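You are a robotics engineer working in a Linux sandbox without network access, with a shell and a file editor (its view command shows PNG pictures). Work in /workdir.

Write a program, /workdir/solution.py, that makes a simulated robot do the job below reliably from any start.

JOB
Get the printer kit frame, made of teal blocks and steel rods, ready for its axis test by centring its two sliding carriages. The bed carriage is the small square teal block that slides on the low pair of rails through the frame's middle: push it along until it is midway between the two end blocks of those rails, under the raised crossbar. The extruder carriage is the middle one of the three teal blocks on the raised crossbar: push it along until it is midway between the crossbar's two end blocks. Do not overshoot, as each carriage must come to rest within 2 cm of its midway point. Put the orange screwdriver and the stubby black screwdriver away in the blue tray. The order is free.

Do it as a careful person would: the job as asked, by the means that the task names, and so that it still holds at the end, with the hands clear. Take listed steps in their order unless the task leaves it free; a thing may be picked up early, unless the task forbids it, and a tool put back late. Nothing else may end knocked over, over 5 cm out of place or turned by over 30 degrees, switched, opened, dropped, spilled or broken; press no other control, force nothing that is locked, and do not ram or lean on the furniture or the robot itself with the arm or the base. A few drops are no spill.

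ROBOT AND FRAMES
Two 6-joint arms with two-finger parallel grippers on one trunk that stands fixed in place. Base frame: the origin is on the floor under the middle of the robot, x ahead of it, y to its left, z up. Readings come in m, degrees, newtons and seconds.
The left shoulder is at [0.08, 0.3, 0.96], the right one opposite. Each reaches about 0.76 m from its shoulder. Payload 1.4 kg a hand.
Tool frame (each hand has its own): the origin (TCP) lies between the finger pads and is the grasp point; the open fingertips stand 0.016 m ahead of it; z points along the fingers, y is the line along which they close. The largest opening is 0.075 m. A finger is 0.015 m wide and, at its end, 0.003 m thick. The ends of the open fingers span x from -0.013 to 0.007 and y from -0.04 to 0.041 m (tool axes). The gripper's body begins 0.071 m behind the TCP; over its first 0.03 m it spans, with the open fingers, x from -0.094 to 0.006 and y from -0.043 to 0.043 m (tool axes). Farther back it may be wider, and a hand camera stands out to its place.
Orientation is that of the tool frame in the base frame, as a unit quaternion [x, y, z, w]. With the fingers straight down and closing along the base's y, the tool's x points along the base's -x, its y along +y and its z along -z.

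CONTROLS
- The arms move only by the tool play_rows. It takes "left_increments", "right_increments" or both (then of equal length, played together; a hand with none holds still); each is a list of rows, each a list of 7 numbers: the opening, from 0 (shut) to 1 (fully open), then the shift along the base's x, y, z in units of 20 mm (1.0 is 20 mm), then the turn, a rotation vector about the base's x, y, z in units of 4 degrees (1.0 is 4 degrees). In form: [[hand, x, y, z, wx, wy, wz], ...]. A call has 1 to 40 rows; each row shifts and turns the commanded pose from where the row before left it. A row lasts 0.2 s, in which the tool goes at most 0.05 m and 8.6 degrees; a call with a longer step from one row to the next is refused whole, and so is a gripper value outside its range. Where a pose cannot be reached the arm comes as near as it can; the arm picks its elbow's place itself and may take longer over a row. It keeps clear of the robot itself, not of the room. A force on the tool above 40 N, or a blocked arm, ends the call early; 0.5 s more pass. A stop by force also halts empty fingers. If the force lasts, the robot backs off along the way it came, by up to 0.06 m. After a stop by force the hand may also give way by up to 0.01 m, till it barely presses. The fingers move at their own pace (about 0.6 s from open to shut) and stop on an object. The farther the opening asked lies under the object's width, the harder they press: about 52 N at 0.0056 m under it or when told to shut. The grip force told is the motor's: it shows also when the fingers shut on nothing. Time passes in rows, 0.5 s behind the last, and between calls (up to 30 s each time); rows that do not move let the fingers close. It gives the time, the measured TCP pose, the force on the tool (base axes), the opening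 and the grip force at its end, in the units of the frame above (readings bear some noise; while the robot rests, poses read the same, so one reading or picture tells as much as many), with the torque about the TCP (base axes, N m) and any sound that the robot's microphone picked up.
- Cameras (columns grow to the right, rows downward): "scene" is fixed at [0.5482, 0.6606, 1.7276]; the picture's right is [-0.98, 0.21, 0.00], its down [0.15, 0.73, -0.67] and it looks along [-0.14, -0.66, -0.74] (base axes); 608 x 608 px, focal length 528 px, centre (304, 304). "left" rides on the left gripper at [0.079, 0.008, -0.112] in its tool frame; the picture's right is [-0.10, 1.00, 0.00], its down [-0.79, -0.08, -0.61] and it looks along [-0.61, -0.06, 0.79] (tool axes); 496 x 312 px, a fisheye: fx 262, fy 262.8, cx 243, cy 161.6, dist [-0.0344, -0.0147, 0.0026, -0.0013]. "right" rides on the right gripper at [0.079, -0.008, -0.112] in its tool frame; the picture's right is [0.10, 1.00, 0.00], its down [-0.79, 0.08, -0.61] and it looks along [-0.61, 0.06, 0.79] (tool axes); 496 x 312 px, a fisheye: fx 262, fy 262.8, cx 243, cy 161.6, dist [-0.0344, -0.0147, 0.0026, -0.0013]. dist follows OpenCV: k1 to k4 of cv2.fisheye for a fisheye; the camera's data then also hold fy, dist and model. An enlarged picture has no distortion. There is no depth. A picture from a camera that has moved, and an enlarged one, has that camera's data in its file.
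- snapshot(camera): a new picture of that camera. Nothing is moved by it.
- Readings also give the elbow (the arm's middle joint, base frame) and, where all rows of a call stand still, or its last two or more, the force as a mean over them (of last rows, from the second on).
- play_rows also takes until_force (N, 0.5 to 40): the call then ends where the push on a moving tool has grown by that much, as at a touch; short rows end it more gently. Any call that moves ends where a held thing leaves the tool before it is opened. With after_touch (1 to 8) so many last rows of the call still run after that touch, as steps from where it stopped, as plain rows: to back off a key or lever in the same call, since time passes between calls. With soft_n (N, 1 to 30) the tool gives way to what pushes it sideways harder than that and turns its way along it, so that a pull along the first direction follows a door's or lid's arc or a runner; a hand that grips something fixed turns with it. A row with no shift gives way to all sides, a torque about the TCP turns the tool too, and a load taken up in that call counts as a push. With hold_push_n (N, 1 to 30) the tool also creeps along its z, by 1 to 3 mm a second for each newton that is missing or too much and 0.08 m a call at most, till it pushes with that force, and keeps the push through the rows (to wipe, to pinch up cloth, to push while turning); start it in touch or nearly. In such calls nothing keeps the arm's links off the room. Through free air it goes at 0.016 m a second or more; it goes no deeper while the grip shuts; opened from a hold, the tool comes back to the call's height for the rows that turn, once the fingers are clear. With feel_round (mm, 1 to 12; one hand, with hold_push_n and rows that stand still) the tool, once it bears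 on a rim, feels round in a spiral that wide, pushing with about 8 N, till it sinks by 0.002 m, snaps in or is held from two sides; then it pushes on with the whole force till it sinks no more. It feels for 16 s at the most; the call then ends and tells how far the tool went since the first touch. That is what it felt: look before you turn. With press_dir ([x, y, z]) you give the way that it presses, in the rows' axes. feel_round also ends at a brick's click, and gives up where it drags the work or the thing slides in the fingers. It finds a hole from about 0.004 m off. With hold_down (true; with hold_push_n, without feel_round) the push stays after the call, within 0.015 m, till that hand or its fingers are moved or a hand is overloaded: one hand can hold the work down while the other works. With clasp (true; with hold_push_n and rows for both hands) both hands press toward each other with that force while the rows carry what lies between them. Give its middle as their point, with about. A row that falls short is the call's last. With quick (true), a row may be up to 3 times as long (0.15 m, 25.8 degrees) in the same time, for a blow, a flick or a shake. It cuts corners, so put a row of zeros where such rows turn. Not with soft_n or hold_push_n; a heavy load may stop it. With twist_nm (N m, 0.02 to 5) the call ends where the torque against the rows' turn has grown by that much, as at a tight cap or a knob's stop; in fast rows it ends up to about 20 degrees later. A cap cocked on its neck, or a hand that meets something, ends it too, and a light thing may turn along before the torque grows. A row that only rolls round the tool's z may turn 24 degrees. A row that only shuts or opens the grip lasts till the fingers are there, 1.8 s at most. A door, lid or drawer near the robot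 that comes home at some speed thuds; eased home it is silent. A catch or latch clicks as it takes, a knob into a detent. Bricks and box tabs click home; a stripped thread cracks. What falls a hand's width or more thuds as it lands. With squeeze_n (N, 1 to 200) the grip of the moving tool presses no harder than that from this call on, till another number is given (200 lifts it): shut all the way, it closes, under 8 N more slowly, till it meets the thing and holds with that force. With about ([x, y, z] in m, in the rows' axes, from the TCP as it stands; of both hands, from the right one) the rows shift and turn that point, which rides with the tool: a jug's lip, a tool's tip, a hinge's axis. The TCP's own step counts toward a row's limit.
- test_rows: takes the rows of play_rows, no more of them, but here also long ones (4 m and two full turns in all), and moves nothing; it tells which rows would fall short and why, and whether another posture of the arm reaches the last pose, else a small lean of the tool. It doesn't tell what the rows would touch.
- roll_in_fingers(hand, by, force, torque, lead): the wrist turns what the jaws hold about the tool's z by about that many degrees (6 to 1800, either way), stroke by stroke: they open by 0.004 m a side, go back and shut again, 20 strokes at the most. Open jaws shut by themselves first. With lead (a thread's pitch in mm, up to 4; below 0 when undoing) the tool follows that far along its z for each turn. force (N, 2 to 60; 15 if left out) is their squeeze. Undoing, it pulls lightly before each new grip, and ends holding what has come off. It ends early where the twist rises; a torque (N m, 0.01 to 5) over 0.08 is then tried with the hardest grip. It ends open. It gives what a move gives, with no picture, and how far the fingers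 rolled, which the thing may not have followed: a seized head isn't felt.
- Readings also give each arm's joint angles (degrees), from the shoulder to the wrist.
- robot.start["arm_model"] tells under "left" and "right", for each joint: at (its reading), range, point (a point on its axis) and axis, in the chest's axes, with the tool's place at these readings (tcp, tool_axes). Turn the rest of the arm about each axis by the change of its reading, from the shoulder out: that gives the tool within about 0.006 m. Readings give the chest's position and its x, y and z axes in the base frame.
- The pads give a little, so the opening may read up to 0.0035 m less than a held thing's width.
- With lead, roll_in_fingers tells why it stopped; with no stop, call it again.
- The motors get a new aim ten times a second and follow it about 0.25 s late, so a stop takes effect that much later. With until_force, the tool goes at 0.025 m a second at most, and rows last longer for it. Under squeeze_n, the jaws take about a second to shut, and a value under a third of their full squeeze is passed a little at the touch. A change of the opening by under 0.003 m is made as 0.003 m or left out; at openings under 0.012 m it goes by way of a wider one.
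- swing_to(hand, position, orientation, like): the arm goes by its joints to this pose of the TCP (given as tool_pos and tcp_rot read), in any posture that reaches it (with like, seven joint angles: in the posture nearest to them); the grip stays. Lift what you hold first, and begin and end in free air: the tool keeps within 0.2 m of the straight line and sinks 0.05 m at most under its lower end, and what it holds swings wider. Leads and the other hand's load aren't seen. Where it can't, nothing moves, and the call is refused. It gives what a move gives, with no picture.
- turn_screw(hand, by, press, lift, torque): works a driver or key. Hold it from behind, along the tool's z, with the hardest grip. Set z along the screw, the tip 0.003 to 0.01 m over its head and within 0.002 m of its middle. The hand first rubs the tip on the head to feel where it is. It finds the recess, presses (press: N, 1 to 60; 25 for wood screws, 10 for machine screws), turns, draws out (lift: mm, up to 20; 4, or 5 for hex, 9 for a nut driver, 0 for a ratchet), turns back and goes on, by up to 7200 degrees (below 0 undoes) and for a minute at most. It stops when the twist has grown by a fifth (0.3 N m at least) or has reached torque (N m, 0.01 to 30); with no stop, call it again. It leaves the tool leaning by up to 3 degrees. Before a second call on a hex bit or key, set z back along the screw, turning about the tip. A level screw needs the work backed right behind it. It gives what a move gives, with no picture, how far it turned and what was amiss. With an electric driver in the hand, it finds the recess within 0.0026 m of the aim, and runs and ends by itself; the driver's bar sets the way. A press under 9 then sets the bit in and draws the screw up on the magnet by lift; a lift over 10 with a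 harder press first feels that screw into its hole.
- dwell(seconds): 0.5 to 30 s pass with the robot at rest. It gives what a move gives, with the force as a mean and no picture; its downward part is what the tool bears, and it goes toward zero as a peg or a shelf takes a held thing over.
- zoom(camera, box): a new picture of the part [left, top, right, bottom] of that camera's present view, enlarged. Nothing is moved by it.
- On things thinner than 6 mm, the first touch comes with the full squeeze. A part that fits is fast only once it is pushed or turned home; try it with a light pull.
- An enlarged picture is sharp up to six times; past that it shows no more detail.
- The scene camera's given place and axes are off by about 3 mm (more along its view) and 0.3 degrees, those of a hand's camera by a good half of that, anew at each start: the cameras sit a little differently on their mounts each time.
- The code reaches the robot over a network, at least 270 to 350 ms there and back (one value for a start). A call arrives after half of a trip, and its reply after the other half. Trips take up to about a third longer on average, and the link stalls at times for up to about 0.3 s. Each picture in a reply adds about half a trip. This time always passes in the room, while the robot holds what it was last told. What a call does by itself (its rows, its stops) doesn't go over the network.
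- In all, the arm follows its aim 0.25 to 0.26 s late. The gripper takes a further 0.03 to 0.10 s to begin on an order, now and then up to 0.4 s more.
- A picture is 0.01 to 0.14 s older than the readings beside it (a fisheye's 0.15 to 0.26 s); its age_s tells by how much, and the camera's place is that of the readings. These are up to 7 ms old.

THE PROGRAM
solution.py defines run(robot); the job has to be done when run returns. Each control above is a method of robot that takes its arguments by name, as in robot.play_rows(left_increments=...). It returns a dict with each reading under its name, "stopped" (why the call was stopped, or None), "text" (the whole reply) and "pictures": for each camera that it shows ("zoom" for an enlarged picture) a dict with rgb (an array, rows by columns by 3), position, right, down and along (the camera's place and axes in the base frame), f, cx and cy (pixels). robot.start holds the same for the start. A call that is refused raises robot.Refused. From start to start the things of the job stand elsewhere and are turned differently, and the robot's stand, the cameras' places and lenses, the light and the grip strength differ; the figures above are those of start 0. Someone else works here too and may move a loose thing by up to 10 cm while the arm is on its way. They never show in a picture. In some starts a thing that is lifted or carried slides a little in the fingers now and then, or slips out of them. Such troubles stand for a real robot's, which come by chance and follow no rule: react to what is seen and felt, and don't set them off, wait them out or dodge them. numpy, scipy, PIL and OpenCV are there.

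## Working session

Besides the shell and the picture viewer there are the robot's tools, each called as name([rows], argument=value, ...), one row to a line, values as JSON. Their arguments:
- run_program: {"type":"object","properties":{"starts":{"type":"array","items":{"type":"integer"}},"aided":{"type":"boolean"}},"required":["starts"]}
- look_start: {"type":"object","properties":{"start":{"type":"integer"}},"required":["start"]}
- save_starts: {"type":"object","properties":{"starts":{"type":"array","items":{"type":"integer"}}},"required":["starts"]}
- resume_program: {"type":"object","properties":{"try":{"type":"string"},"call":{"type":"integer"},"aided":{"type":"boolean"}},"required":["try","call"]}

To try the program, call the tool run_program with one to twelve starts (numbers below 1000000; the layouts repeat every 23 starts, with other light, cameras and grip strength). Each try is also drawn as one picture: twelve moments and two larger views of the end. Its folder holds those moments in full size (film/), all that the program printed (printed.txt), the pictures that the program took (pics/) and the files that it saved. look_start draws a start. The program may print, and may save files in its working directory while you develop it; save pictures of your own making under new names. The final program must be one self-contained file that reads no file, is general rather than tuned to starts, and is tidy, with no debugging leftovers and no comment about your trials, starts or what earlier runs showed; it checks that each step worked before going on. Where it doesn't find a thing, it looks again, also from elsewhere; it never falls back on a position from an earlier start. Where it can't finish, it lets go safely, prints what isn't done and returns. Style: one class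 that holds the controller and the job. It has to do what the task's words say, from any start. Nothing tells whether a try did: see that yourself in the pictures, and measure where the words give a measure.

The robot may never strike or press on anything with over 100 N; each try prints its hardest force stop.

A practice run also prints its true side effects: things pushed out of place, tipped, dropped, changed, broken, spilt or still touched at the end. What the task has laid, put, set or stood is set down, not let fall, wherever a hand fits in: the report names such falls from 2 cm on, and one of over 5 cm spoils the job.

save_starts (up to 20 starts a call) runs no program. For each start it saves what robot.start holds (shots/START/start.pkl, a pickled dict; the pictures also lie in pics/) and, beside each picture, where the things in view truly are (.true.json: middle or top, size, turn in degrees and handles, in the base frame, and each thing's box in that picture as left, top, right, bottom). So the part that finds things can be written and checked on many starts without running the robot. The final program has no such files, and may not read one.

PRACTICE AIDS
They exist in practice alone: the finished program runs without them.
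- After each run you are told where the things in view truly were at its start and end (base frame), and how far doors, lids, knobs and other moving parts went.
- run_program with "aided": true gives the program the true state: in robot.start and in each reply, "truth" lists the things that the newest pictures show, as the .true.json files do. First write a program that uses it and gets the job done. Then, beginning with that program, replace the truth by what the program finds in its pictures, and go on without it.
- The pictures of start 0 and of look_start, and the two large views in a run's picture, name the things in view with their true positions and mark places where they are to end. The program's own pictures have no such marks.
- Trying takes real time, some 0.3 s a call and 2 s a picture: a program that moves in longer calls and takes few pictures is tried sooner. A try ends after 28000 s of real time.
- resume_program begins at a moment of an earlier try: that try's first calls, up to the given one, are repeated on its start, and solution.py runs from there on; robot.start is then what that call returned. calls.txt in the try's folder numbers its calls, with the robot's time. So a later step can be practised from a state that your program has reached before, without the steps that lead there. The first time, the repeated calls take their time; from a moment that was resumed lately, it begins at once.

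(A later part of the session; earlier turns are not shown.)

View /workdir/runs/037_start1020/film.png

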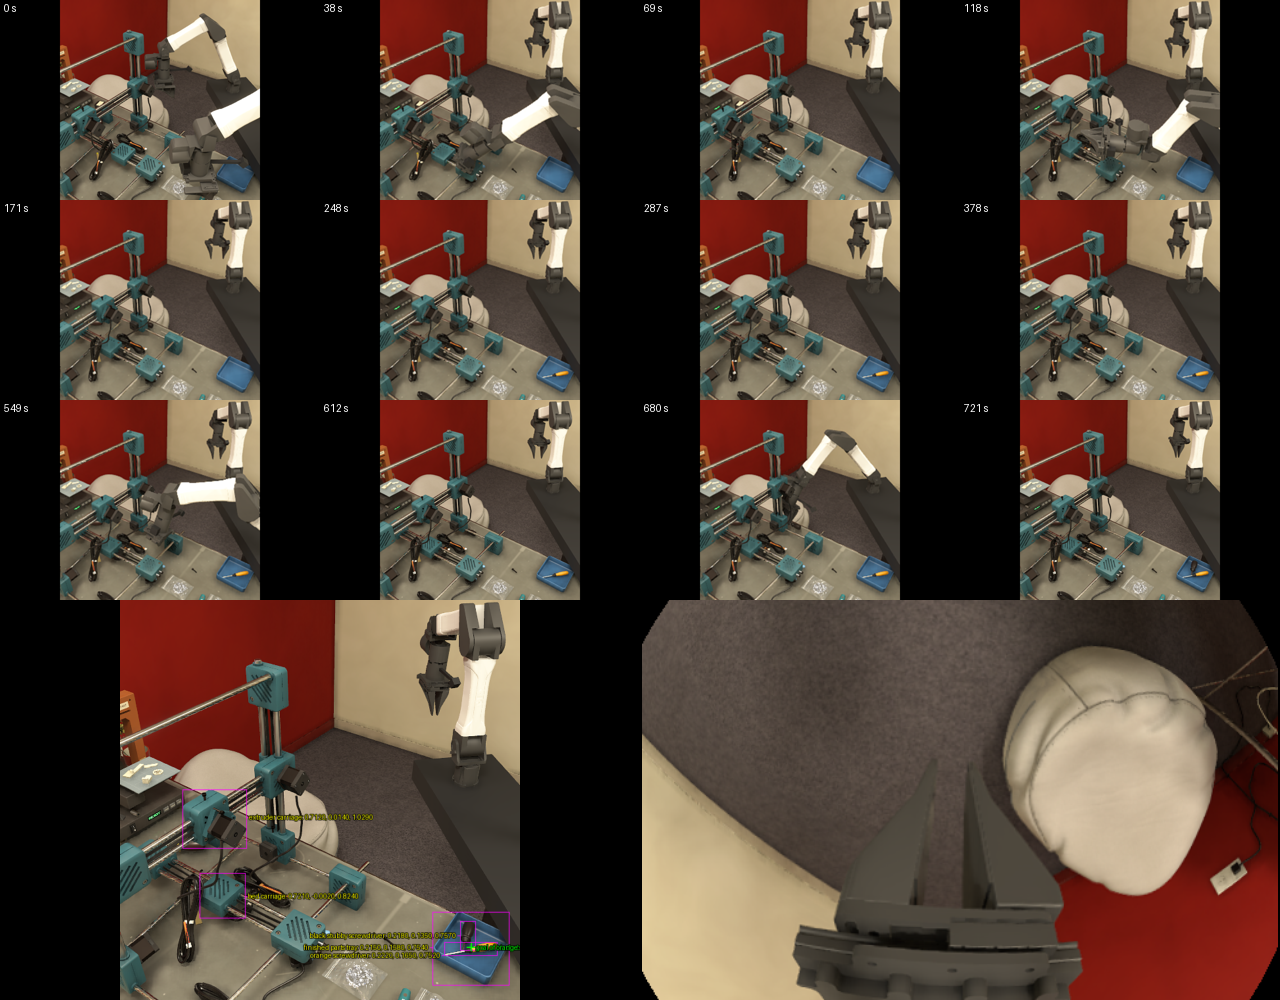

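View /workdir/runs/037_start1014/film.png

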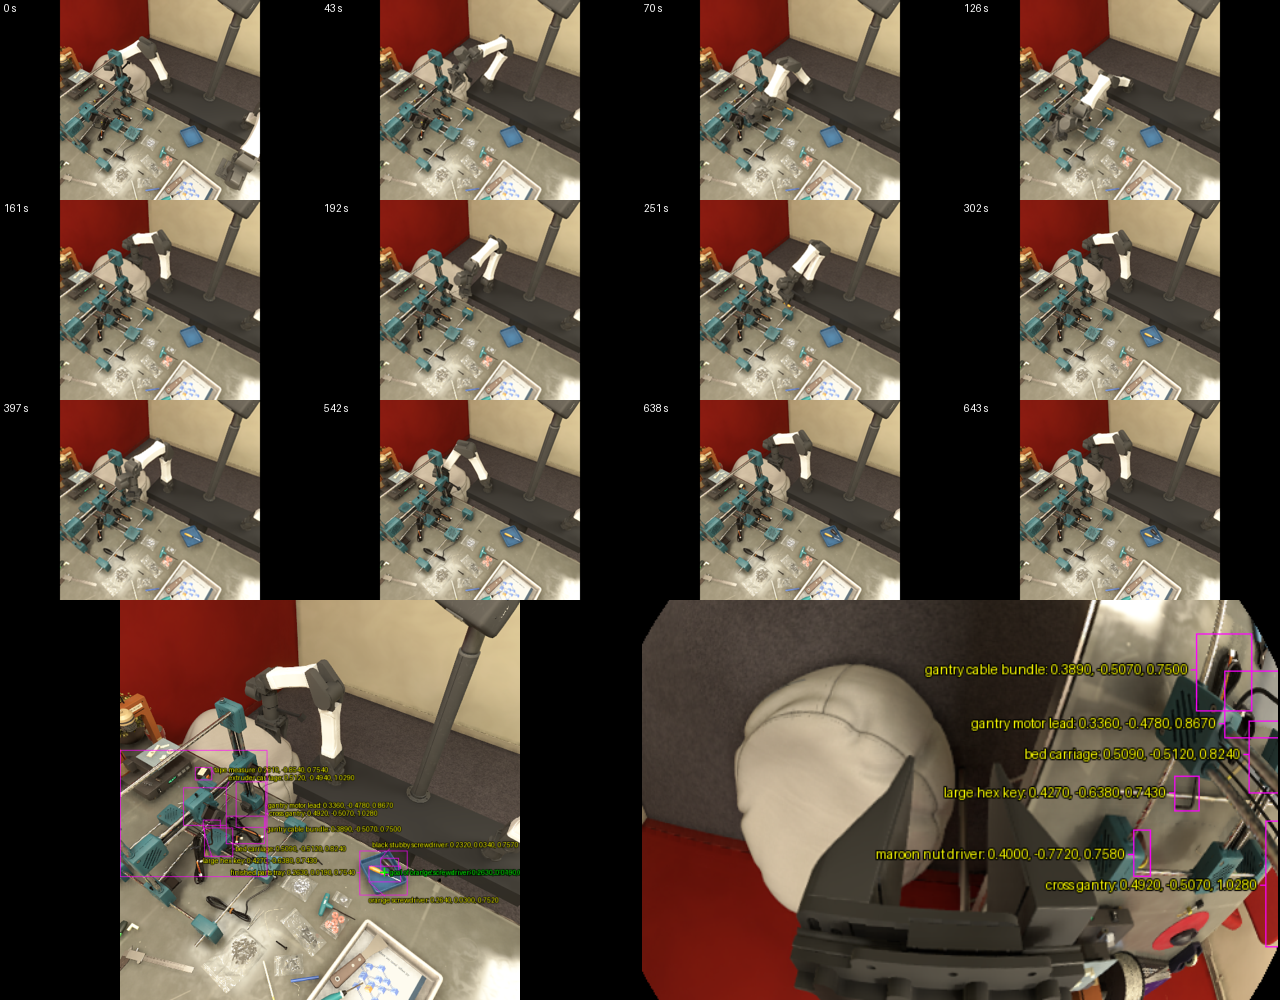

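```bash
cd /workdir && head -30 runs/037_start1020/calls.txt | cut -c1-220; wc -l runs/037_start*/calls.txt; grep -n "squeeze_n" solution.py
```

```text
1 0.2 s snapshot
2 9.6 s play_rows
3 14.7 s play_rows
4 15.1 s zoom
5 18.4 s play_rows
6 27.5 s play_rows
7 27.9 s snapshot
8 30.1 s play_rows
9 31.4 s play_rows
10 32.6 s play_rows
11 33.0 s snapshot
12 36.6 s play_rows
13 38.0 s play_rows
14 41.0 s play_rows
15 41.5 s zoom
16 45.1 s play_rows
17 45.5 s zoom
18 49.0 s play_rows
19 49.4 s zoom
20 53.1 s play_rows
21 53.5 s zoom
22 57.8 s play_rows
23 59.9 s play_rows
24 61.1 s play_rows
25 69.5 s play_rows
26 69.9 s zoom
27 70.7 s zoom
28 72.7 s play_rows
29 82.1 s play_rows
30 83.2 s play_rows
  201 runs/037_start1013/calls.txt
  217 runs/037_start1014/calls.txt
  155 runs/037_start1015/calls.txt
  157 runs/037_start1016/calls.txt
  135 runs/037_start1017/calls.txt
  148 runs/037_start1018/calls.txt
  132 runs/037_start1019/calls.txt
  233 runs/037_start1020/calls.txt
  155 runs/037_start1021/calls.txt
  150 runs/037_start1022/calls.txt
  174 runs/037_start1023/calls.txt
  176 runs/037_start1031/calls.txt
 2033 total
```

```bash
cd /workdir && awk '{print}' runs/037_start1020/calls.txt | cut -c1-170 | sed -n 60,260p
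```

```text
60 144.7 s snapshot
61 154.1 s play_rows
62 161.4 s play_rows
63 161.7 s snapshot
64 170.7 s play_rows
65 176.9 s play_rows
66 177.4 s snapshot
67 182.4 s play_rows
68 185.3 s play_rows
69 185.6 s snapshot
70 187.9 s play_rows
71 188.2 s snapshot
72 190.8 s play_rows
73 192.1 s play_rows
74 192.4 s snapshot
75 194.8 s play_rows
76 196.1 s play_rows
77 198.9 s play_rows
78 200.4 s play_rows
79 202.3 s play_rows
80 203.7 s play_rows
81 205.4 s play_rows
82 206.8 s play_rows
83 216.3 s play_rows
84 216.6 s snapshot
85 218.8 s play_rows
86 219.1 s snapshot
87 220.8 s play_rows
88 222.0 s play_rows
89 223.5 s play_rows
90 224.8 s play_rows
91 227.3 s play_rows
92 229.1 s play_rows
93 231.0 s play_rows
94 232.4 s play_rows
95 233.0 s snapshot
96 236.8 s play_rows
97 238.6 s play_rows
98 239.0 s snapshot
99 248.4 s play_rows
100 248.8 s snapshot
101 249.5 s zoom
102 250.1 s snapshot
103 250.7 s zoom
104 252.7 s zoom
105 255.0 s zoom
106 256.9 s zoom
107 264.8 s play_rows
108 265.1 s snapshot
109 269.4 s play_rows
110 269.8 s snapshot
111 274.8 s play_rows
112 276.7 s play_rows
113 277.1 s snapshot
114 286.7 s play_rows
115 287.1 s snapshot
116 287.7 s zoom
117 290.2 s zoom
118 292.8 s zoom
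119 300.8 s play_rows
120 301.2 s snapshot
121 306.7 s play_rows
122 307.0 s snapshot
123 315.6 s play_rows
124 316.0 s snapshot
125 316.6 s zoom
126 318.6 s zoom
127 321.6 s zoom
128 323.8 s zoom
129 333.0 s play_rows
130 333.4 s snapshot
131 343.8 s play_rows
132 352.8 s play_rows
133 353.2 s snapshot
134 363.6 s play_rows
135 369.2 s play_rows
136 369.6 s snapshot
137 377.7 s play_rows
138 385.6 s play_rows
139 386.0 s snapshot
140 391.9 s play_rows
141 392.4 s snapshot
142 402.0 s play_rows
143 409.9 s play_rows
144 410.2 s snapshot
145 420.9 s play_rows
146 427.6 s play_rows
147 427.9 s snapshot
148 438.8 s play_rows
149 448.3 s play_rows
150 449.6 s play_rows
151 450.1 s snapshot
152 459.8 s play_rows
153 466.3 s play_rows
154 466.7 s snapshot
155 475.6 s play_rows
156 480.9 s play_rows
157 481.2 s snapshot
158 488.6 s play_rows
159 494.3 s play_rows
160 494.7 s snapshot
161 502.5 s play_rows
162 510.2 s play_rows
163 510.6 s snapshot
164 521.1 s play_rows
165 528.5 s play_rows
166 528.8 s snapshot
167 537.8 s play_rows
168 542.2 s play_rows
169 542.5 s snapshot
170 549.1 s play_rows
171 549.4 s snapshot
172 560.3 s play_rows
173 565.2 s play_rows
174 565.6 s snapshot
175 572.6 s play_rows
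176 580.1 s play_rows
177 580.6 s snapshot
178 590.4 s play_rows
179 596.8 s play_rows
180 597.1 s snapshot
181 605.4 s play_rows
182 605.8 s zoom
183 606.7 s zoom
184 607.5 s snapshot
185 608.1 s zoom
186 608.8 s snapshot
187 609.5 s zoom
188 610.2 s snapshot
189 610.8 s zoom
190 611.6 s snapshot
191 612.3 s zoom
192 614.5 s zoom
193 617.0 s zoom
194 619.0 s zoom
195 628.0 s play_rows
196 628.3 s snapshot
197 638.2 s play_rows
198 645.2 s play_rows
199 645.5 s snapshot
200 652.2 s play_rows
201 652.6 s snapshot
202 657.8 s play_rows
203 660.5 s play_rows
204 660.9 s snapshot
205 662.9 s play_rows
206 663.2 s snapshot
207 665.4 s play_rows
208 665.8 s snapshot
209 668.0 s play_rows
210 669.2 s play_rows
211 672.3 s play_rows
212 673.9 s play_rows
213 675.7 s play_rows
214 677.2 s play_rows
215 678.9 s play_rows
216 680.3 s play_rows
217 689.2 s play_rows
218 689.6 s snapshot
219 692.1 s play_rows
220 693.4 s play_rows
221 693.8 s snapshot
222 695.8 s play_rows
223 697.2 s play_rows
224 698.6 s play_rows
225 701.1 s play_rows
226 703.0 s play_rows
227 704.6 s play_rows
228 706.2 s play_rows
229 706.6 s snapshot
230 717.8 s play_rows
231 719.2 s play_rows
232 719.6 s snapshot
233 720.2 s zoom
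```

```bash
cd /workdir && cat > /tmp/sheet037.py <<'E'
import sys,glob,os
from PIL import Image,ImageDraw
for s in sys.argv[1:]:
    fs=[f for f in sorted(glob.glob(f'runs/037_start{s}/pics/*.png')) if 'left' in f or 'right' in f]
    W,H=248,156; c=7; r=(len(fs)+c-1)//c
    im=Image.new('RGB',(W*c,H*r))
    d=ImageDraw.Draw(im)
    for i,f in enumerate(fs):
        im.paste(Image.open(f).convert('RGB').resize((W,H)),((i%c)*W,(i//c)*H))
        d.text(((i%c)*W+3,(i//c)*H+3),os.path.basename(f)[:-4],fill=(255,255,0))
    im.save(f'/tmp/sheet_{s}.png'); print(s,len(fs),im.size)
E
python3 /tmp/sheet037.py 1020 1014 1013 1023 1031 1015 1016 1021 1022 1018 1017 1019
```

```text
1020 48 (1736, 1092)
1014 34 (1736, 780)
1013 29 (1736, 780)
1023 25 (1736, 624)
1031 28 (1736, 624)
1015 21 (1736, 468)
1016 23 (1736, 624)
1021 22 (1736, 624)
1022 23 (1736, 624)
1018 19 (1736, 468)
1017 18 (1736, 468)
1019 19 (1736, 468)
```

View /tmp/sheet_1020.png

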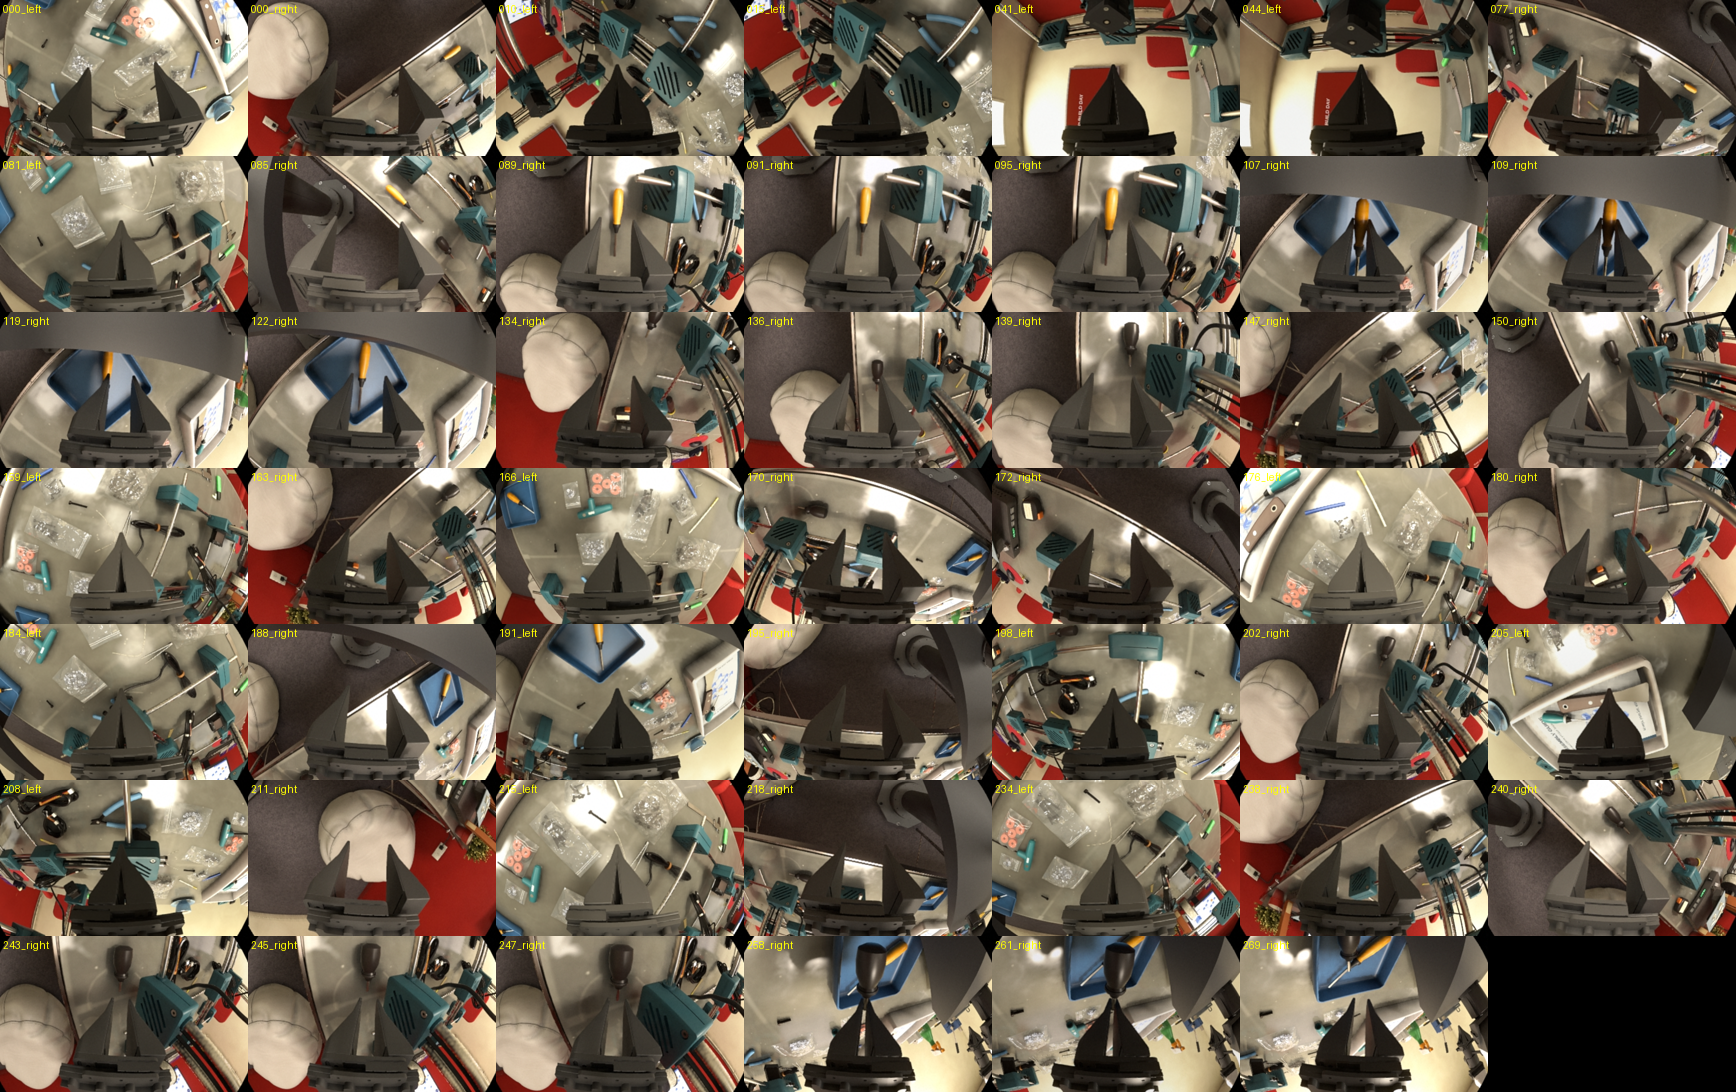

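View /tmp/sheet_1014.png

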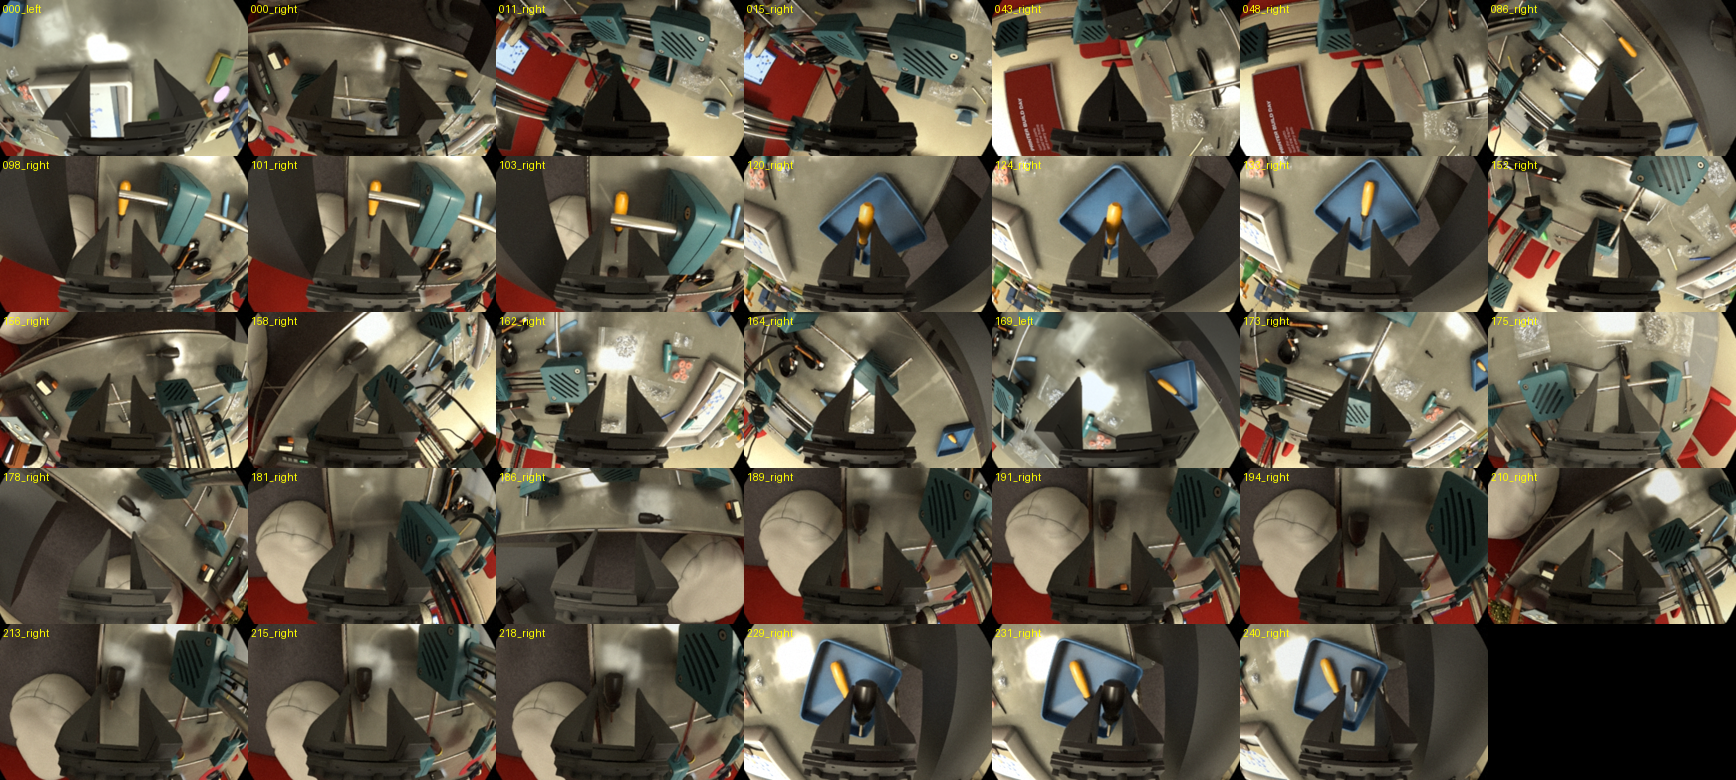

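View /tmp/sheet_1013.png

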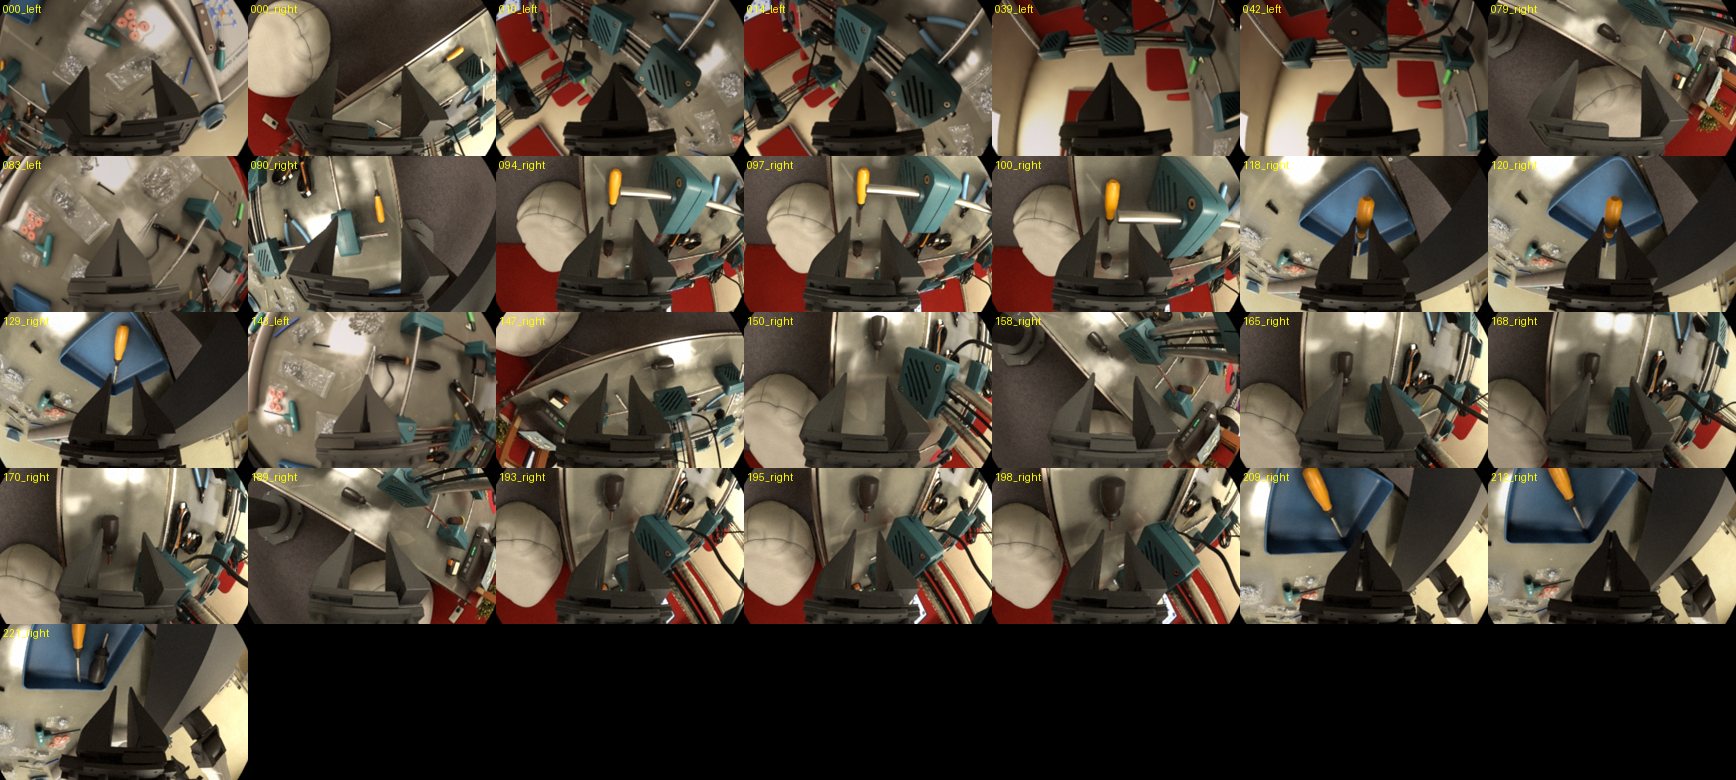

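View /tmp/sheet_1031.png

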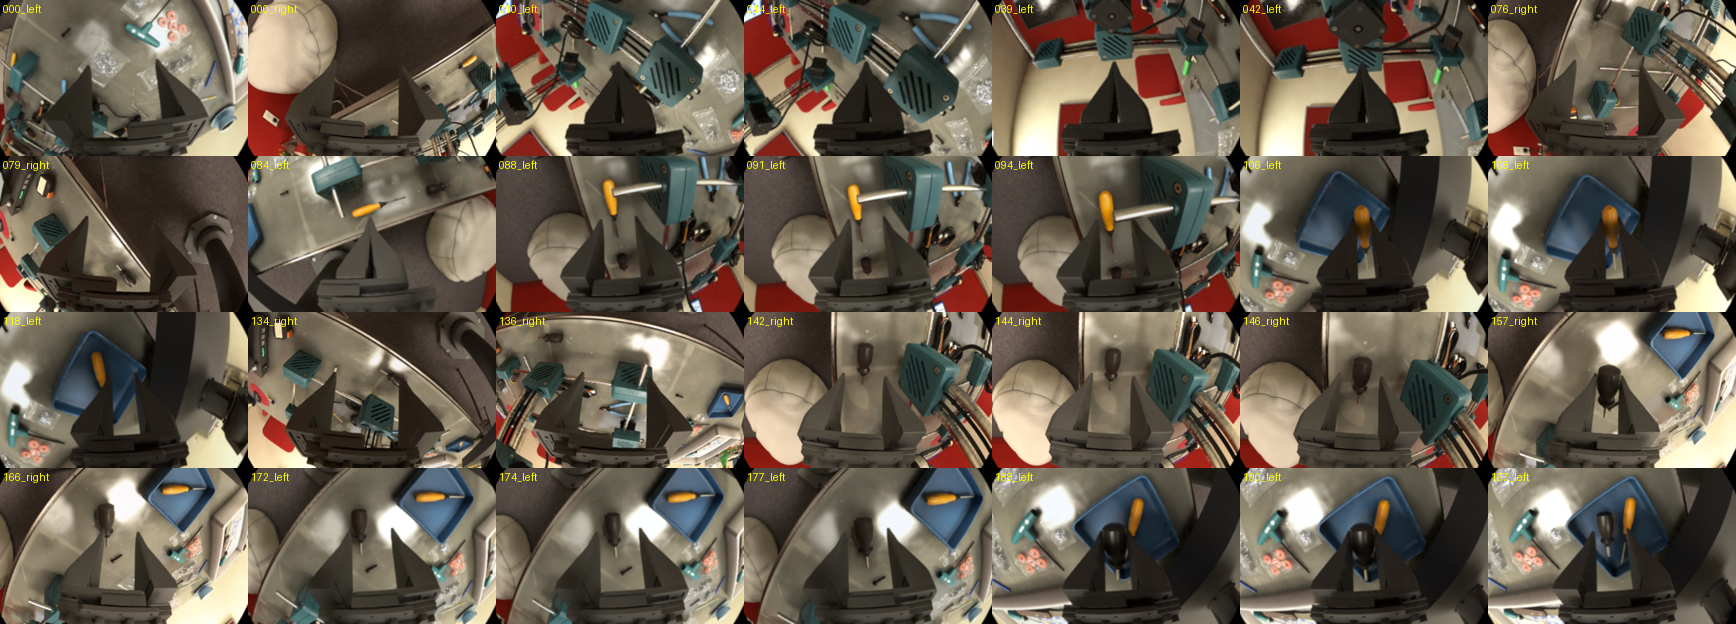

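View /tmp/sheet_1023.png

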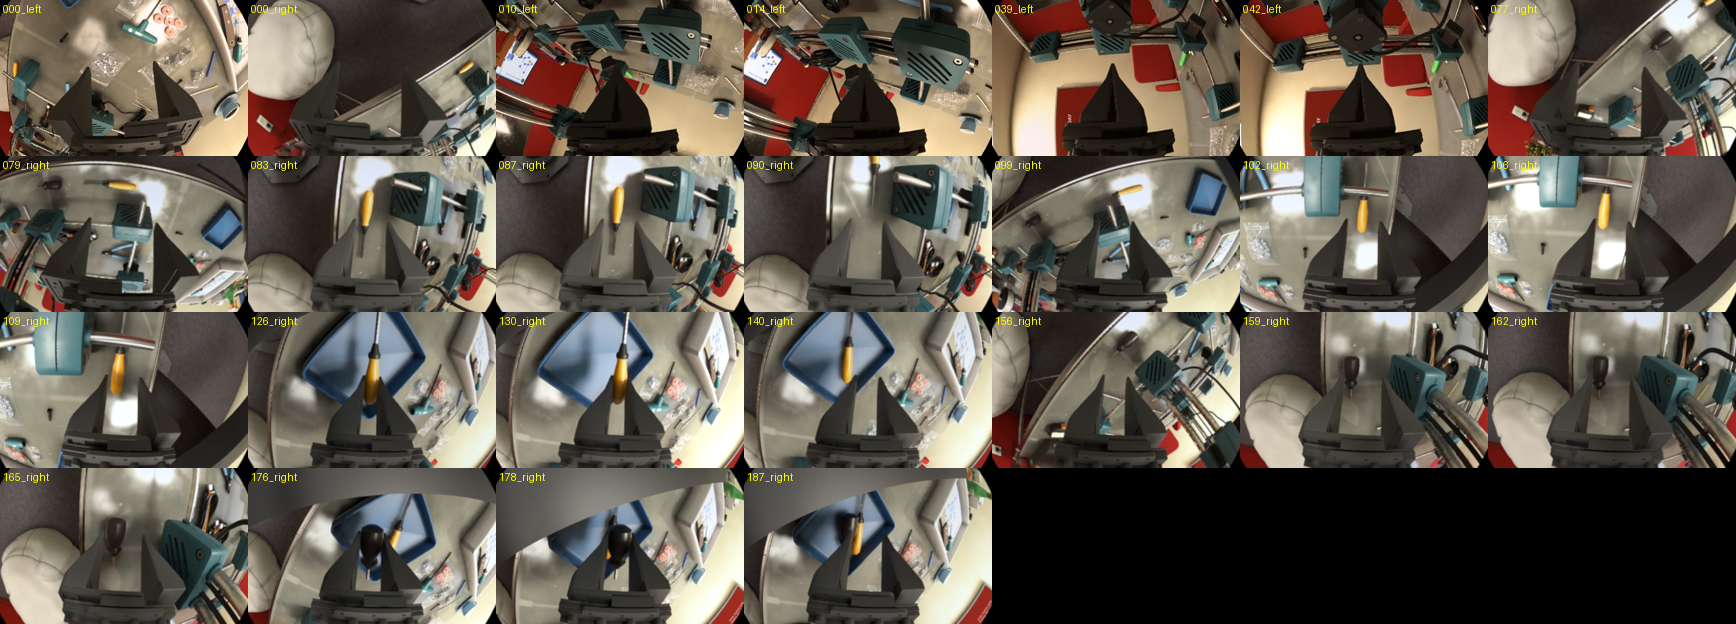

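```bash
cd /workdir && python3 - <<'E'
from PIL import Image
import glob
fs=['170_right','189_right','198_right','209_right','213_right','221_right']
im=Image.new('RGB',(496*3,312*2))
for i,f in enumerate(fs):
    im.paste(Image.open(f'runs/037_start1013/pics/{f}.png').convert('RGB'),((i%3)*496,(i//3)*312))
im.save('/tmp/c1013.png')
ims=[Image.open(f'/tmp/sheet_{s}.png') for s in (1015,1016,1021)]
o=Image.new('RGB',(1736,sum(i.size[1] for i in ims))); y=0
for i in ims: o.paste(i,(0,y)); y+=i.size[1]
o.save('/tmp/restA.png')
ims=[Image.open(f'/tmp/sheet_{s}.png') for s in (1022,1018,1017,1019)]
o=Image.new('RGB',(1736,sum(i.size[1] for i in ims))); y=0
for i in ims: o.paste(i,(0,y)); y+=i.size[1]
o.save('/tmp/restB.png')
E
sed -n 145,201p runs/037_start1013/calls.txt | tr '\n' ';'; echo; grep -n "def " solution.py | sed -n 1,200p | tail -60
```

```text
145 354.1 s play_rows;146 355.9 s play_rows;147 357.7 s play_rows;148 359.6 s play_rows;149 359.9 s snapshot;150 361.6 s play_rows;151 363.1 s play_rows;152 364.3 s play_rows;153 370.8 s play_rows;154 371.1 s snapshot;155 371.7 s zoom;156 374.1 s zoom;157 376.4 s zoom;158 384.7 s play_rows;159 385.0 s snapshot;160 389.8 s play_rows;161 393.0 s play_rows;162 393.3 s snapshot;163 395.2 s play_rows;164 395.5 s snapshot;165 397.6 s play_rows;166 398.8 s play_rows;167 399.1 s snapshot;168 401.2 s play_rows;169 402.5 s play_rows;170 405.3 s play_rows;171 406.8 s play_rows;172 408.7 s play_rows;173 410.2 s play_rows;174 412.0 s play_rows;175 413.4 s play_rows;176 422.9 s play_rows;177 423.2 s snapshot;178 425.1 s play_rows;179 426.3 s play_rows;180 426.6 s snapshot;181 428.0 s play_rows;182 429.4 s play_rows;183 430.8 s play_rows;184 432.1 s play_rows;185 434.5 s play_rows;186 436.3 s play_rows;187 438.1 s play_rows;188 439.6 s play_rows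;189 439.9 s snapshot;190 451.0 s play_rows;191 453.8 s play_rows;192 454.1 s zoom;193 454.9 s zoom;194 455.7 s snapshot;195 456.3 s zoom;196 456.9 s snapshot;197 457.5 s zoom;198 458.1 s snapshot;199 458.8 s zoom;200 459.3 s snapshot;201 459.9 s zoom;
857:    def tool_maps(self, view, tool, height, spot, reach):
866:        def blurred(values, width):
869:        def slope(values):
877:    def tool_probes(self, tool, slant):
899:    def known_mean(values, otherwise=0.0, weight=0.25):
904:    def tool_fit(self, maps, tool, slant, poses):
914:        def at(values, points):
932:    def find_tool(self, view, tool, spot, reach):
938:        def best_of(poses, near):
961:    def tray_box(pose):
964:    def find_tray(self, view, spot, reach):
987:    def find(self, view, name, spot, reach):
993:    def credit(self, name, pose):
1006:    def spot(self, view, name, spot):
1027:    def in_tray(self, name):
1034:    def table_cells(self, name):
1050:    def bump(cells, spot, width):
1054:    def likeliest_square(cells, chance, reach):
1060:    def vantage(self, cells, chance, sides, least_dip):
1083:    def search(self, name):
1117:    def sight(self, side, *names):
1130:    def pushing_tcp(self, carriage, back, axes):
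1145:    def plan_push(self, carriage):
1185:    def carriage_zoom(self, carriage):
1188:    def push(self, carriage):
1210:    def nudge(self, carriage, plan):
1227:    def measure(self, carriage):
1244:    def centre(self, name):
1262:    def radius(tool):
1266:    def tool_balls(tool):
1271:    def tray_walls(self):
1276:    def standing(self, parts, pose):
1281:    def other_tools(self, name):
1291:    def grasps(self, tool, along, girth):
1315:    def hand_pose(self, tool, own_tcp, own_axes, pose, floor=TABLE):
1321:    def obstacles(self, name):
1325:    def rate_descents(self, name, side, tcps, axes, aways, grip):
1337:    def rate_grasps(self, name, side, own_tcps, own_axes, own_aways, grip):
1349:    def best_grasps(self, name, side):
1368:    def plan_grasp(self, name):
1390:    def tray_berths(self, name):
1403:    def stopovers(self, name):
1421:    def plan_berth(self, grasp, berths, margin, leans):
1447:    def holds(self):
1452:    def gripped_girth(self, grasp):
1456:    def touch_down(self, side, rows):
1460:    def close_on(self, grasp, tcp, axes):
1471:    def pick(self, grasp):
1500:    def check_hold(self):
1505:    def cheapest_chain(costs, end):
1516:    def carry(self, berth):
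1546:    def lay_in_tray(self):
1568:    def lay(self, berth):
1582:    def release(self, away):
1590:    def let_go(self):
1604:    def move(self, name):
1619:    def put_away(self, name):
1641:    def find_frame(self):
1652:    def run(self):
1677:def run(robot):Traceback (most recent call last):
  File "<stdin>", line 6, in <module>
    fp = builtins.open(filename, "rb")
FileNotFoundError: [Errno 2] No such file or directory: 'runs/037_start1013/pics/213_right.png'
```

View /tmp/c1013.png

```text
The path /tmp/c1013.png does not exist. Please provide a valid path.
```

View /tmp/restA.png

```text
The path /tmp/restA.png does not exist. Please provide a valid path.
```

View /tmp/restB.png

```text
The path /tmp/restB.png does not exist. Please provide a valid path.
```

```bash
cd /workdir && python3 - <<'E'
from PIL import Image
import glob
fs=sorted(glob.glob('runs/037_start1013/pics/*right.png'))
fs=[fs[-8],fs[-7]]+fs[-4:]
print(fs)
im=Image.new('RGB',(496*3,312*2))
for i,f in enumerate(fs):
    im.paste(Image.open(f).convert('RGB'),((i%3)*496,(i//3)*312))
im.save('/tmp/c1013.png')
for name,ss in (('A',(1015,1016,1021)),('B',(1022,1018,1017,1019))):
    ims=[Image.open(f'/tmp/sheet_{s}.png') for s in ss]
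    o=Image.new('RGB',(1736,sum(i.size[1] for i in ims))); y=0
    for i in ims: o.paste(i,(0,y)); y+=i.size[1]
    o.save(f'/tmp/rest{name}.png')
E
sed -n 1445,1678p solution.py
```

```text
['runs/037_start1013/pics/170_right.png', 'runs/037_start1013/pics/189_right.png', 'runs/037_start1013/pics/198_right.png', 'runs/037_start1013/pics/209_right.png', 'runs/037_start1013/pics/212_right.png', 'runs/037_start1013/pics/221_right.png']
    # ---------------------------------------------------------------- picking and placing

    def holds(self):
        """Whether the shut fingers stand as far apart as what they were to grip keeps them."""
        opening = self.state[self.hold["side"] + "_opening"]
        return 0.7 * self.hold["girth"] < opening < 2 * self.radius(SCREWDRIVERS[self.hold["name"]]) + 0.005

    def gripped_girth(self, grasp):
        """The radius of what is between the fingers, which may have met a thicker part than they aimed at."""
        return max(grasp["girth"], self.state[grasp["side"] + "_opening"] / 2 + 0.001)

    def touch_down(self, side, rows):
        """Let a hand sink for so many rows, until it bears lightly on what is below."""
        self.play(side, [[self.grip[side], 0, 0, 0, 0, 0, 0]] * rows, hold_push_n=TOUCH, press_dir=[0, 0, -1])

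    def close_on(self, grasp, tcp, axes):
        """Feel for the table and shut the fingers on it, or just above it where one sinks past its edge."""
        side = grasp["side"]
        self.touch_down(side, 10)
        if self.pose(side)[0][2] < tcp[2] - 0.0075:
            self.settle(side, tcp + 0.003 * UP, axes, rounds=8, speed=0.03)
        else:
            self.set_grip(side, (grasp["girth"] + SNUG) / STROKE)
            self.touch_down(side, 5)
        self.set_grip(side, 0.0)

    def pick(self, grasp):
        """Grip a screwdriver and lift it, with a look before each step down."""
        name, side = grasp["name"], grasp["side"]
        tool, own = SCREWDRIVERS[name], [grasp[key][None] for key in ("own_tcp", "own_axes", "own_away")]
        self.tried.append(grasp)
        self.park(self.other(side))
        self.set_grip(side, grasp["grip"])
        self.travel(side, grasp["joints"])
        for lift in (HOVER, 0.028, 0.005):
            before = self.poses[name]
            if not self.sight(side, name) or np.cos(self.poses[name][2] - before[2]) < 0.93:
                raise Unfinished("it kept being found elsewhere")
            joints, room, _ = self.rate_grasps(name, side, *own, grasp["grip"])
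            if room[0] < -0.002:
                raise Unfinished("it lies too near other things")
            tcp, axes = self.hand_pose(tool, grasp["own_tcp"], grasp["own_axes"], self.poses[name])
            away = self.spin(grasp["own_away"], self.poses[name][2])
            if lift < 0.01 and name not in self.certain:
                raise Unfinished("what was found may be something else")
            self.settle(side, tcp + lift * (away if lift > 0.01 else UP), axes, 2)
        self.close_on(grasp, tcp, axes)
        balls = self.tool_balls(tool)
        balls[:, :3] = (balls[:, :3] - grasp["own_tcp"]) @ grasp["own_axes"]
        origin = dict(pose=self.poses.pop(name), tcp=tcp, axes=axes, away=away, joints=joints[0])
        self.hold = dict(grasp, balls=balls, origin=origin, girth=self.gripped_girth(grasp))
        self.check_hold()
        self.settle(side, tcp + CARRY * away, axes, 2)
        self.check_hold()

    def check_hold(self):
        if not self.holds():
            raise Unfinished("it would not stay in the fingers")

    @staticmethod
    def cheapest_chain(costs, end):
        """Indices of the cheapest chain of neighbouring cells, one in each layer, that begins and ends in cell end."""
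        cells = np.moveaxis(np.indices(costs.shape[1:]), 0, -1)
        totals, chain = [np.where((cells == end).all(-1), 0.0, np.inf)], [end]
        for layer in costs[1:]:
            totals.append(layer + ndimage.minimum_filter(totals[-1], 3))
        for total in totals[-2::-1]:
            near = (np.abs(cells - chain[-1]) <= 1).all(-1)
            chain.append(cells[near][total[near].argmin()])
        return np.ravel_multi_index((np.arange(len(costs)), *np.transpose(chain[::-1])), costs.shape)

    def carry(self, berth):
        """Bring what is held over a berth, keeping it low and on the frame's side of the straight way.

        So it lands on the table if it slips.  To pass the frame, the hand may rise and lean away from it.
        Where no such way is free, the arm takes any clear one.
        """
        side, boxes = self.hold["side"], np.vstack([self.obstacles(self.hold["name"]), LITTER])
        start, tcp, goal = self.joints(side), self.pose(side)[0], berth["tcp"] + CARRY * berth["away"]
        inward = self.unit(np.cross(UP, goal - tcp))
        inward *= np.sign(inward[:2] @ (self.frame - tcp)[:2])
        count = int(max(np.linalg.norm(goal - tcp) / LANE, np.abs(berth["joints"] - start).max() / 0.08)) + 2
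        progress = np.pad(np.linspace(0, 1, count), 4, mode="edge")
        aside, lift, lean = np.mgrid[-3:4, 0:8, 0:5].reshape(3, -1) * [[LANE], [LANE], [0.11]]
        tcps = tcp + progress[:, None, None] * (goal - tcp) + np.outer(aside, inward) + np.outer(lift, UP)
        risk = (CARRY + np.abs(tcps[..., 2] - goal[2])) * (np.exp(-aside / 0.025) + aside / 0.06) + 0.02 * lean
        ways = []
        for turned in (progress, progress ** 3):
            axes = self.skeleton(side, start + np.outer(turned, berth["joints"] - start), self.bias[side])["axes"]
            joints, slack = self.reach(side, tcps, self.turn(np.cross(inward, UP), lean) @ axes[:, None])
            room = np.where(slack > 0, self.clearance(side, joints, boxes=boxes, down=True), -0.05)
            costs = risk.ravel() + np.exp(-room / 0.005)
            chain = self.cheapest_chain(costs.reshape(-1, 7, 8, 5), (3, 0, 0))
            own_room = self.clearance(side, joints[chain], boxes=boxes, skip=len(self.hold["balls"]), down=True)
            if room[chain].min() > -0.003 and own_room.min() > min(own_room[[0, -1]].min() - 0.005, 0.008):
                ways.append((costs[chain].sum(), joints[chain]))
        if ways:
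            self.sweep(side, min(ways, key=lambda way: way[0])[1])
        else:
            self.travel(side, berth["joints"])

    def lay_in_tray(self):
        """Bring what is held over a berth in the tray and lay it there, with a look at the tray before each step."""
        side, name, steps = self.hold["side"], self.hold["name"], 0
        for _ in range(ATTEMPTS):
            berth = self.plan_berth(dict(self.hold, joints=self.joints(side)), self.tray_berths(name), -0.002, LEANS)
            if berth is None:
                raise Unfinished("the hand that holds it finds no room in the tray")
            tcp, axes = self.pose(side)
            above = berth["tcp"] + CARRY * UP
            if np.linalg.norm(above - tcp) > 0.04 or np.trace(berth["axes"].T @ axes) < 2.9:
                self.carry(berth)
            else:
                self.settle(side, above, berth["axes"], 2)
            tray = self.poses[TRAY_NAME]
            steps = steps + 1 if self.sight(side, TRAY_NAME) else 0
            if steps > 1:
                moved = (self.poses[TRAY_NAME] - tray) * [1, 1, 0]
                if self.lay(dict(berth, pose=berth["pose"] + moved, tcp=berth["tcp"] + moved)):
                    return
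                steps, self.guard = 0, self.guard + 0.008
        raise Unfinished("it could not be brought down into the tray")

    def lay(self, berth):
        """Lower what is held on to a berth below it and let go, or lift it again if it does not get down there."""
        side, name = self.hold["side"], self.hold["name"]
        for lift in (0.032, 0.005):
            self.check_hold()
            self.settle(side, berth["tcp"] + lift * berth["away"], berth["axes"], 2)
        self.touch_down(side, 8)
        if self.pose(side)[0][2] > berth["tcp"][2] + 0.014:
            self.settle(side, berth["tcp"] + CARRY * berth["away"], berth["axes"], 2)
            return False
        self.release(berth["away"])
        self.poses[name] = self.hints[name] = berth["pose"]
        return True

    def release(self, away):
        """Open the fingers a little and, if they are low, lift them off."""
        side, name = self.hold["side"], self.hold["name"]
        tcp, axes = self.pose(side)
        self.set_grip(side, min((self.gripped_girth(self.hold) + RELEASE) / STROKE, 1.0))
        self.hold, self.hints[name] = None, tcp
        self.settle(side, tcp + np.clip(TABLE + 0.085 - tcp[2], 0, HOVER) * away, axes, 2)

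    def let_go(self):
        """Put back what is held, or failing that set it down where it is."""
        if not self.hold:
            return
        side, origin = self.hold["side"], self.hold["origin"]
        with contextlib.suppress(Unfinished):
            self.check_hold()
            self.carry(origin)
            self.lay(origin)
        if self.hold:
            if self.holds():
                self.glide(side, np.r_[self.pose(side)[0][:2], origin["tcp"][2]], until_force=15)
            self.release(origin["away"])

    def move(self, name):
        """Take a screwdriver to the tray or to a stopover, and look at it there."""
        self.pick(self.plan_grasp(name))
        side, stopover = self.hold["side"], self.hold["stopover"]
        if stopover:
            self.carry(stopover)
            self.sight_frame(side)
            if not self.lay(stopover):
                raise Unfinished("it could not be set down on the way")
            self.sight(side, name)
            self.park(side)
        else:
            self.lay_in_tray()
            self.sight(side, TRAY_NAME, name)

    def put_away(self, name):
        """Move a screwdriver until a look shows it lying in the tray."""
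        trouble, self.decoys = "it does not lie in the tray", []
        for attempt in range(ATTEMPTS + 1):
            for thing in (TRAY_NAME, name):
                if thing not in self.poses or not attempt:
                    self.search(thing)
            if self.in_tray(name):
                return
            if attempt == ATTEMPTS:
                raise Unfinished(trouble)
            try:
                self.move(name)
            except Unfinished as reason:
                trouble = str(reason)
                self.let_go()
                if name not in self.certain:
                    self.poses.pop(name, None)
                    self.decoys.append(self.hints.pop(name))

    # ---------------------------------------------------------------- the job

    def find_frame(self):
        """Find the printer frame and its carriages: with the scene camera, or else with a hand's."""
        for name in ("scene", "scene", *SIDES):
            found = self.locate_frame(self.snapshot(name))
            if found and found["met"] > max(40, 0.4 * found["due"]):
                self.frame, self.slid = found["frame"], found["slid"]
                if name == "scene":
                    self.scene_error = self.scene_error + found["error"]
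                return
        raise Unfinished("the printer frame was not found")

    def run(self):
        """Do each step, then go over them all again until a round finds every one in order."""
        try:
            self.find_frame()
        except Unfinished as reason:
            print(f"Nothing is done: {reason}.")
            return
        steps = [(name, self.centre) for name in CARRIAGES] + [(name, self.put_away) for name in SCREWDRIVERS]
        for rounds in range(3):
            undone = {}
            for name, step in steps:
                try:
                    step(name)
                except Unfinished as reason:
                    undone[name] = reason
            if rounds and not undone:
                break
        if not self.park(*SIDES):
            undone["clearing the hands"] = "an arm could not be swung aside"
        for name, reason in undone.items():
            print(f"Not done: {name}: {reason}.")
        if not undone:
            print("Both carriages are centred and both screwdrivers lie in the blue tray.")


def run(robot):
    PrinterKitJob(robot).run()
```

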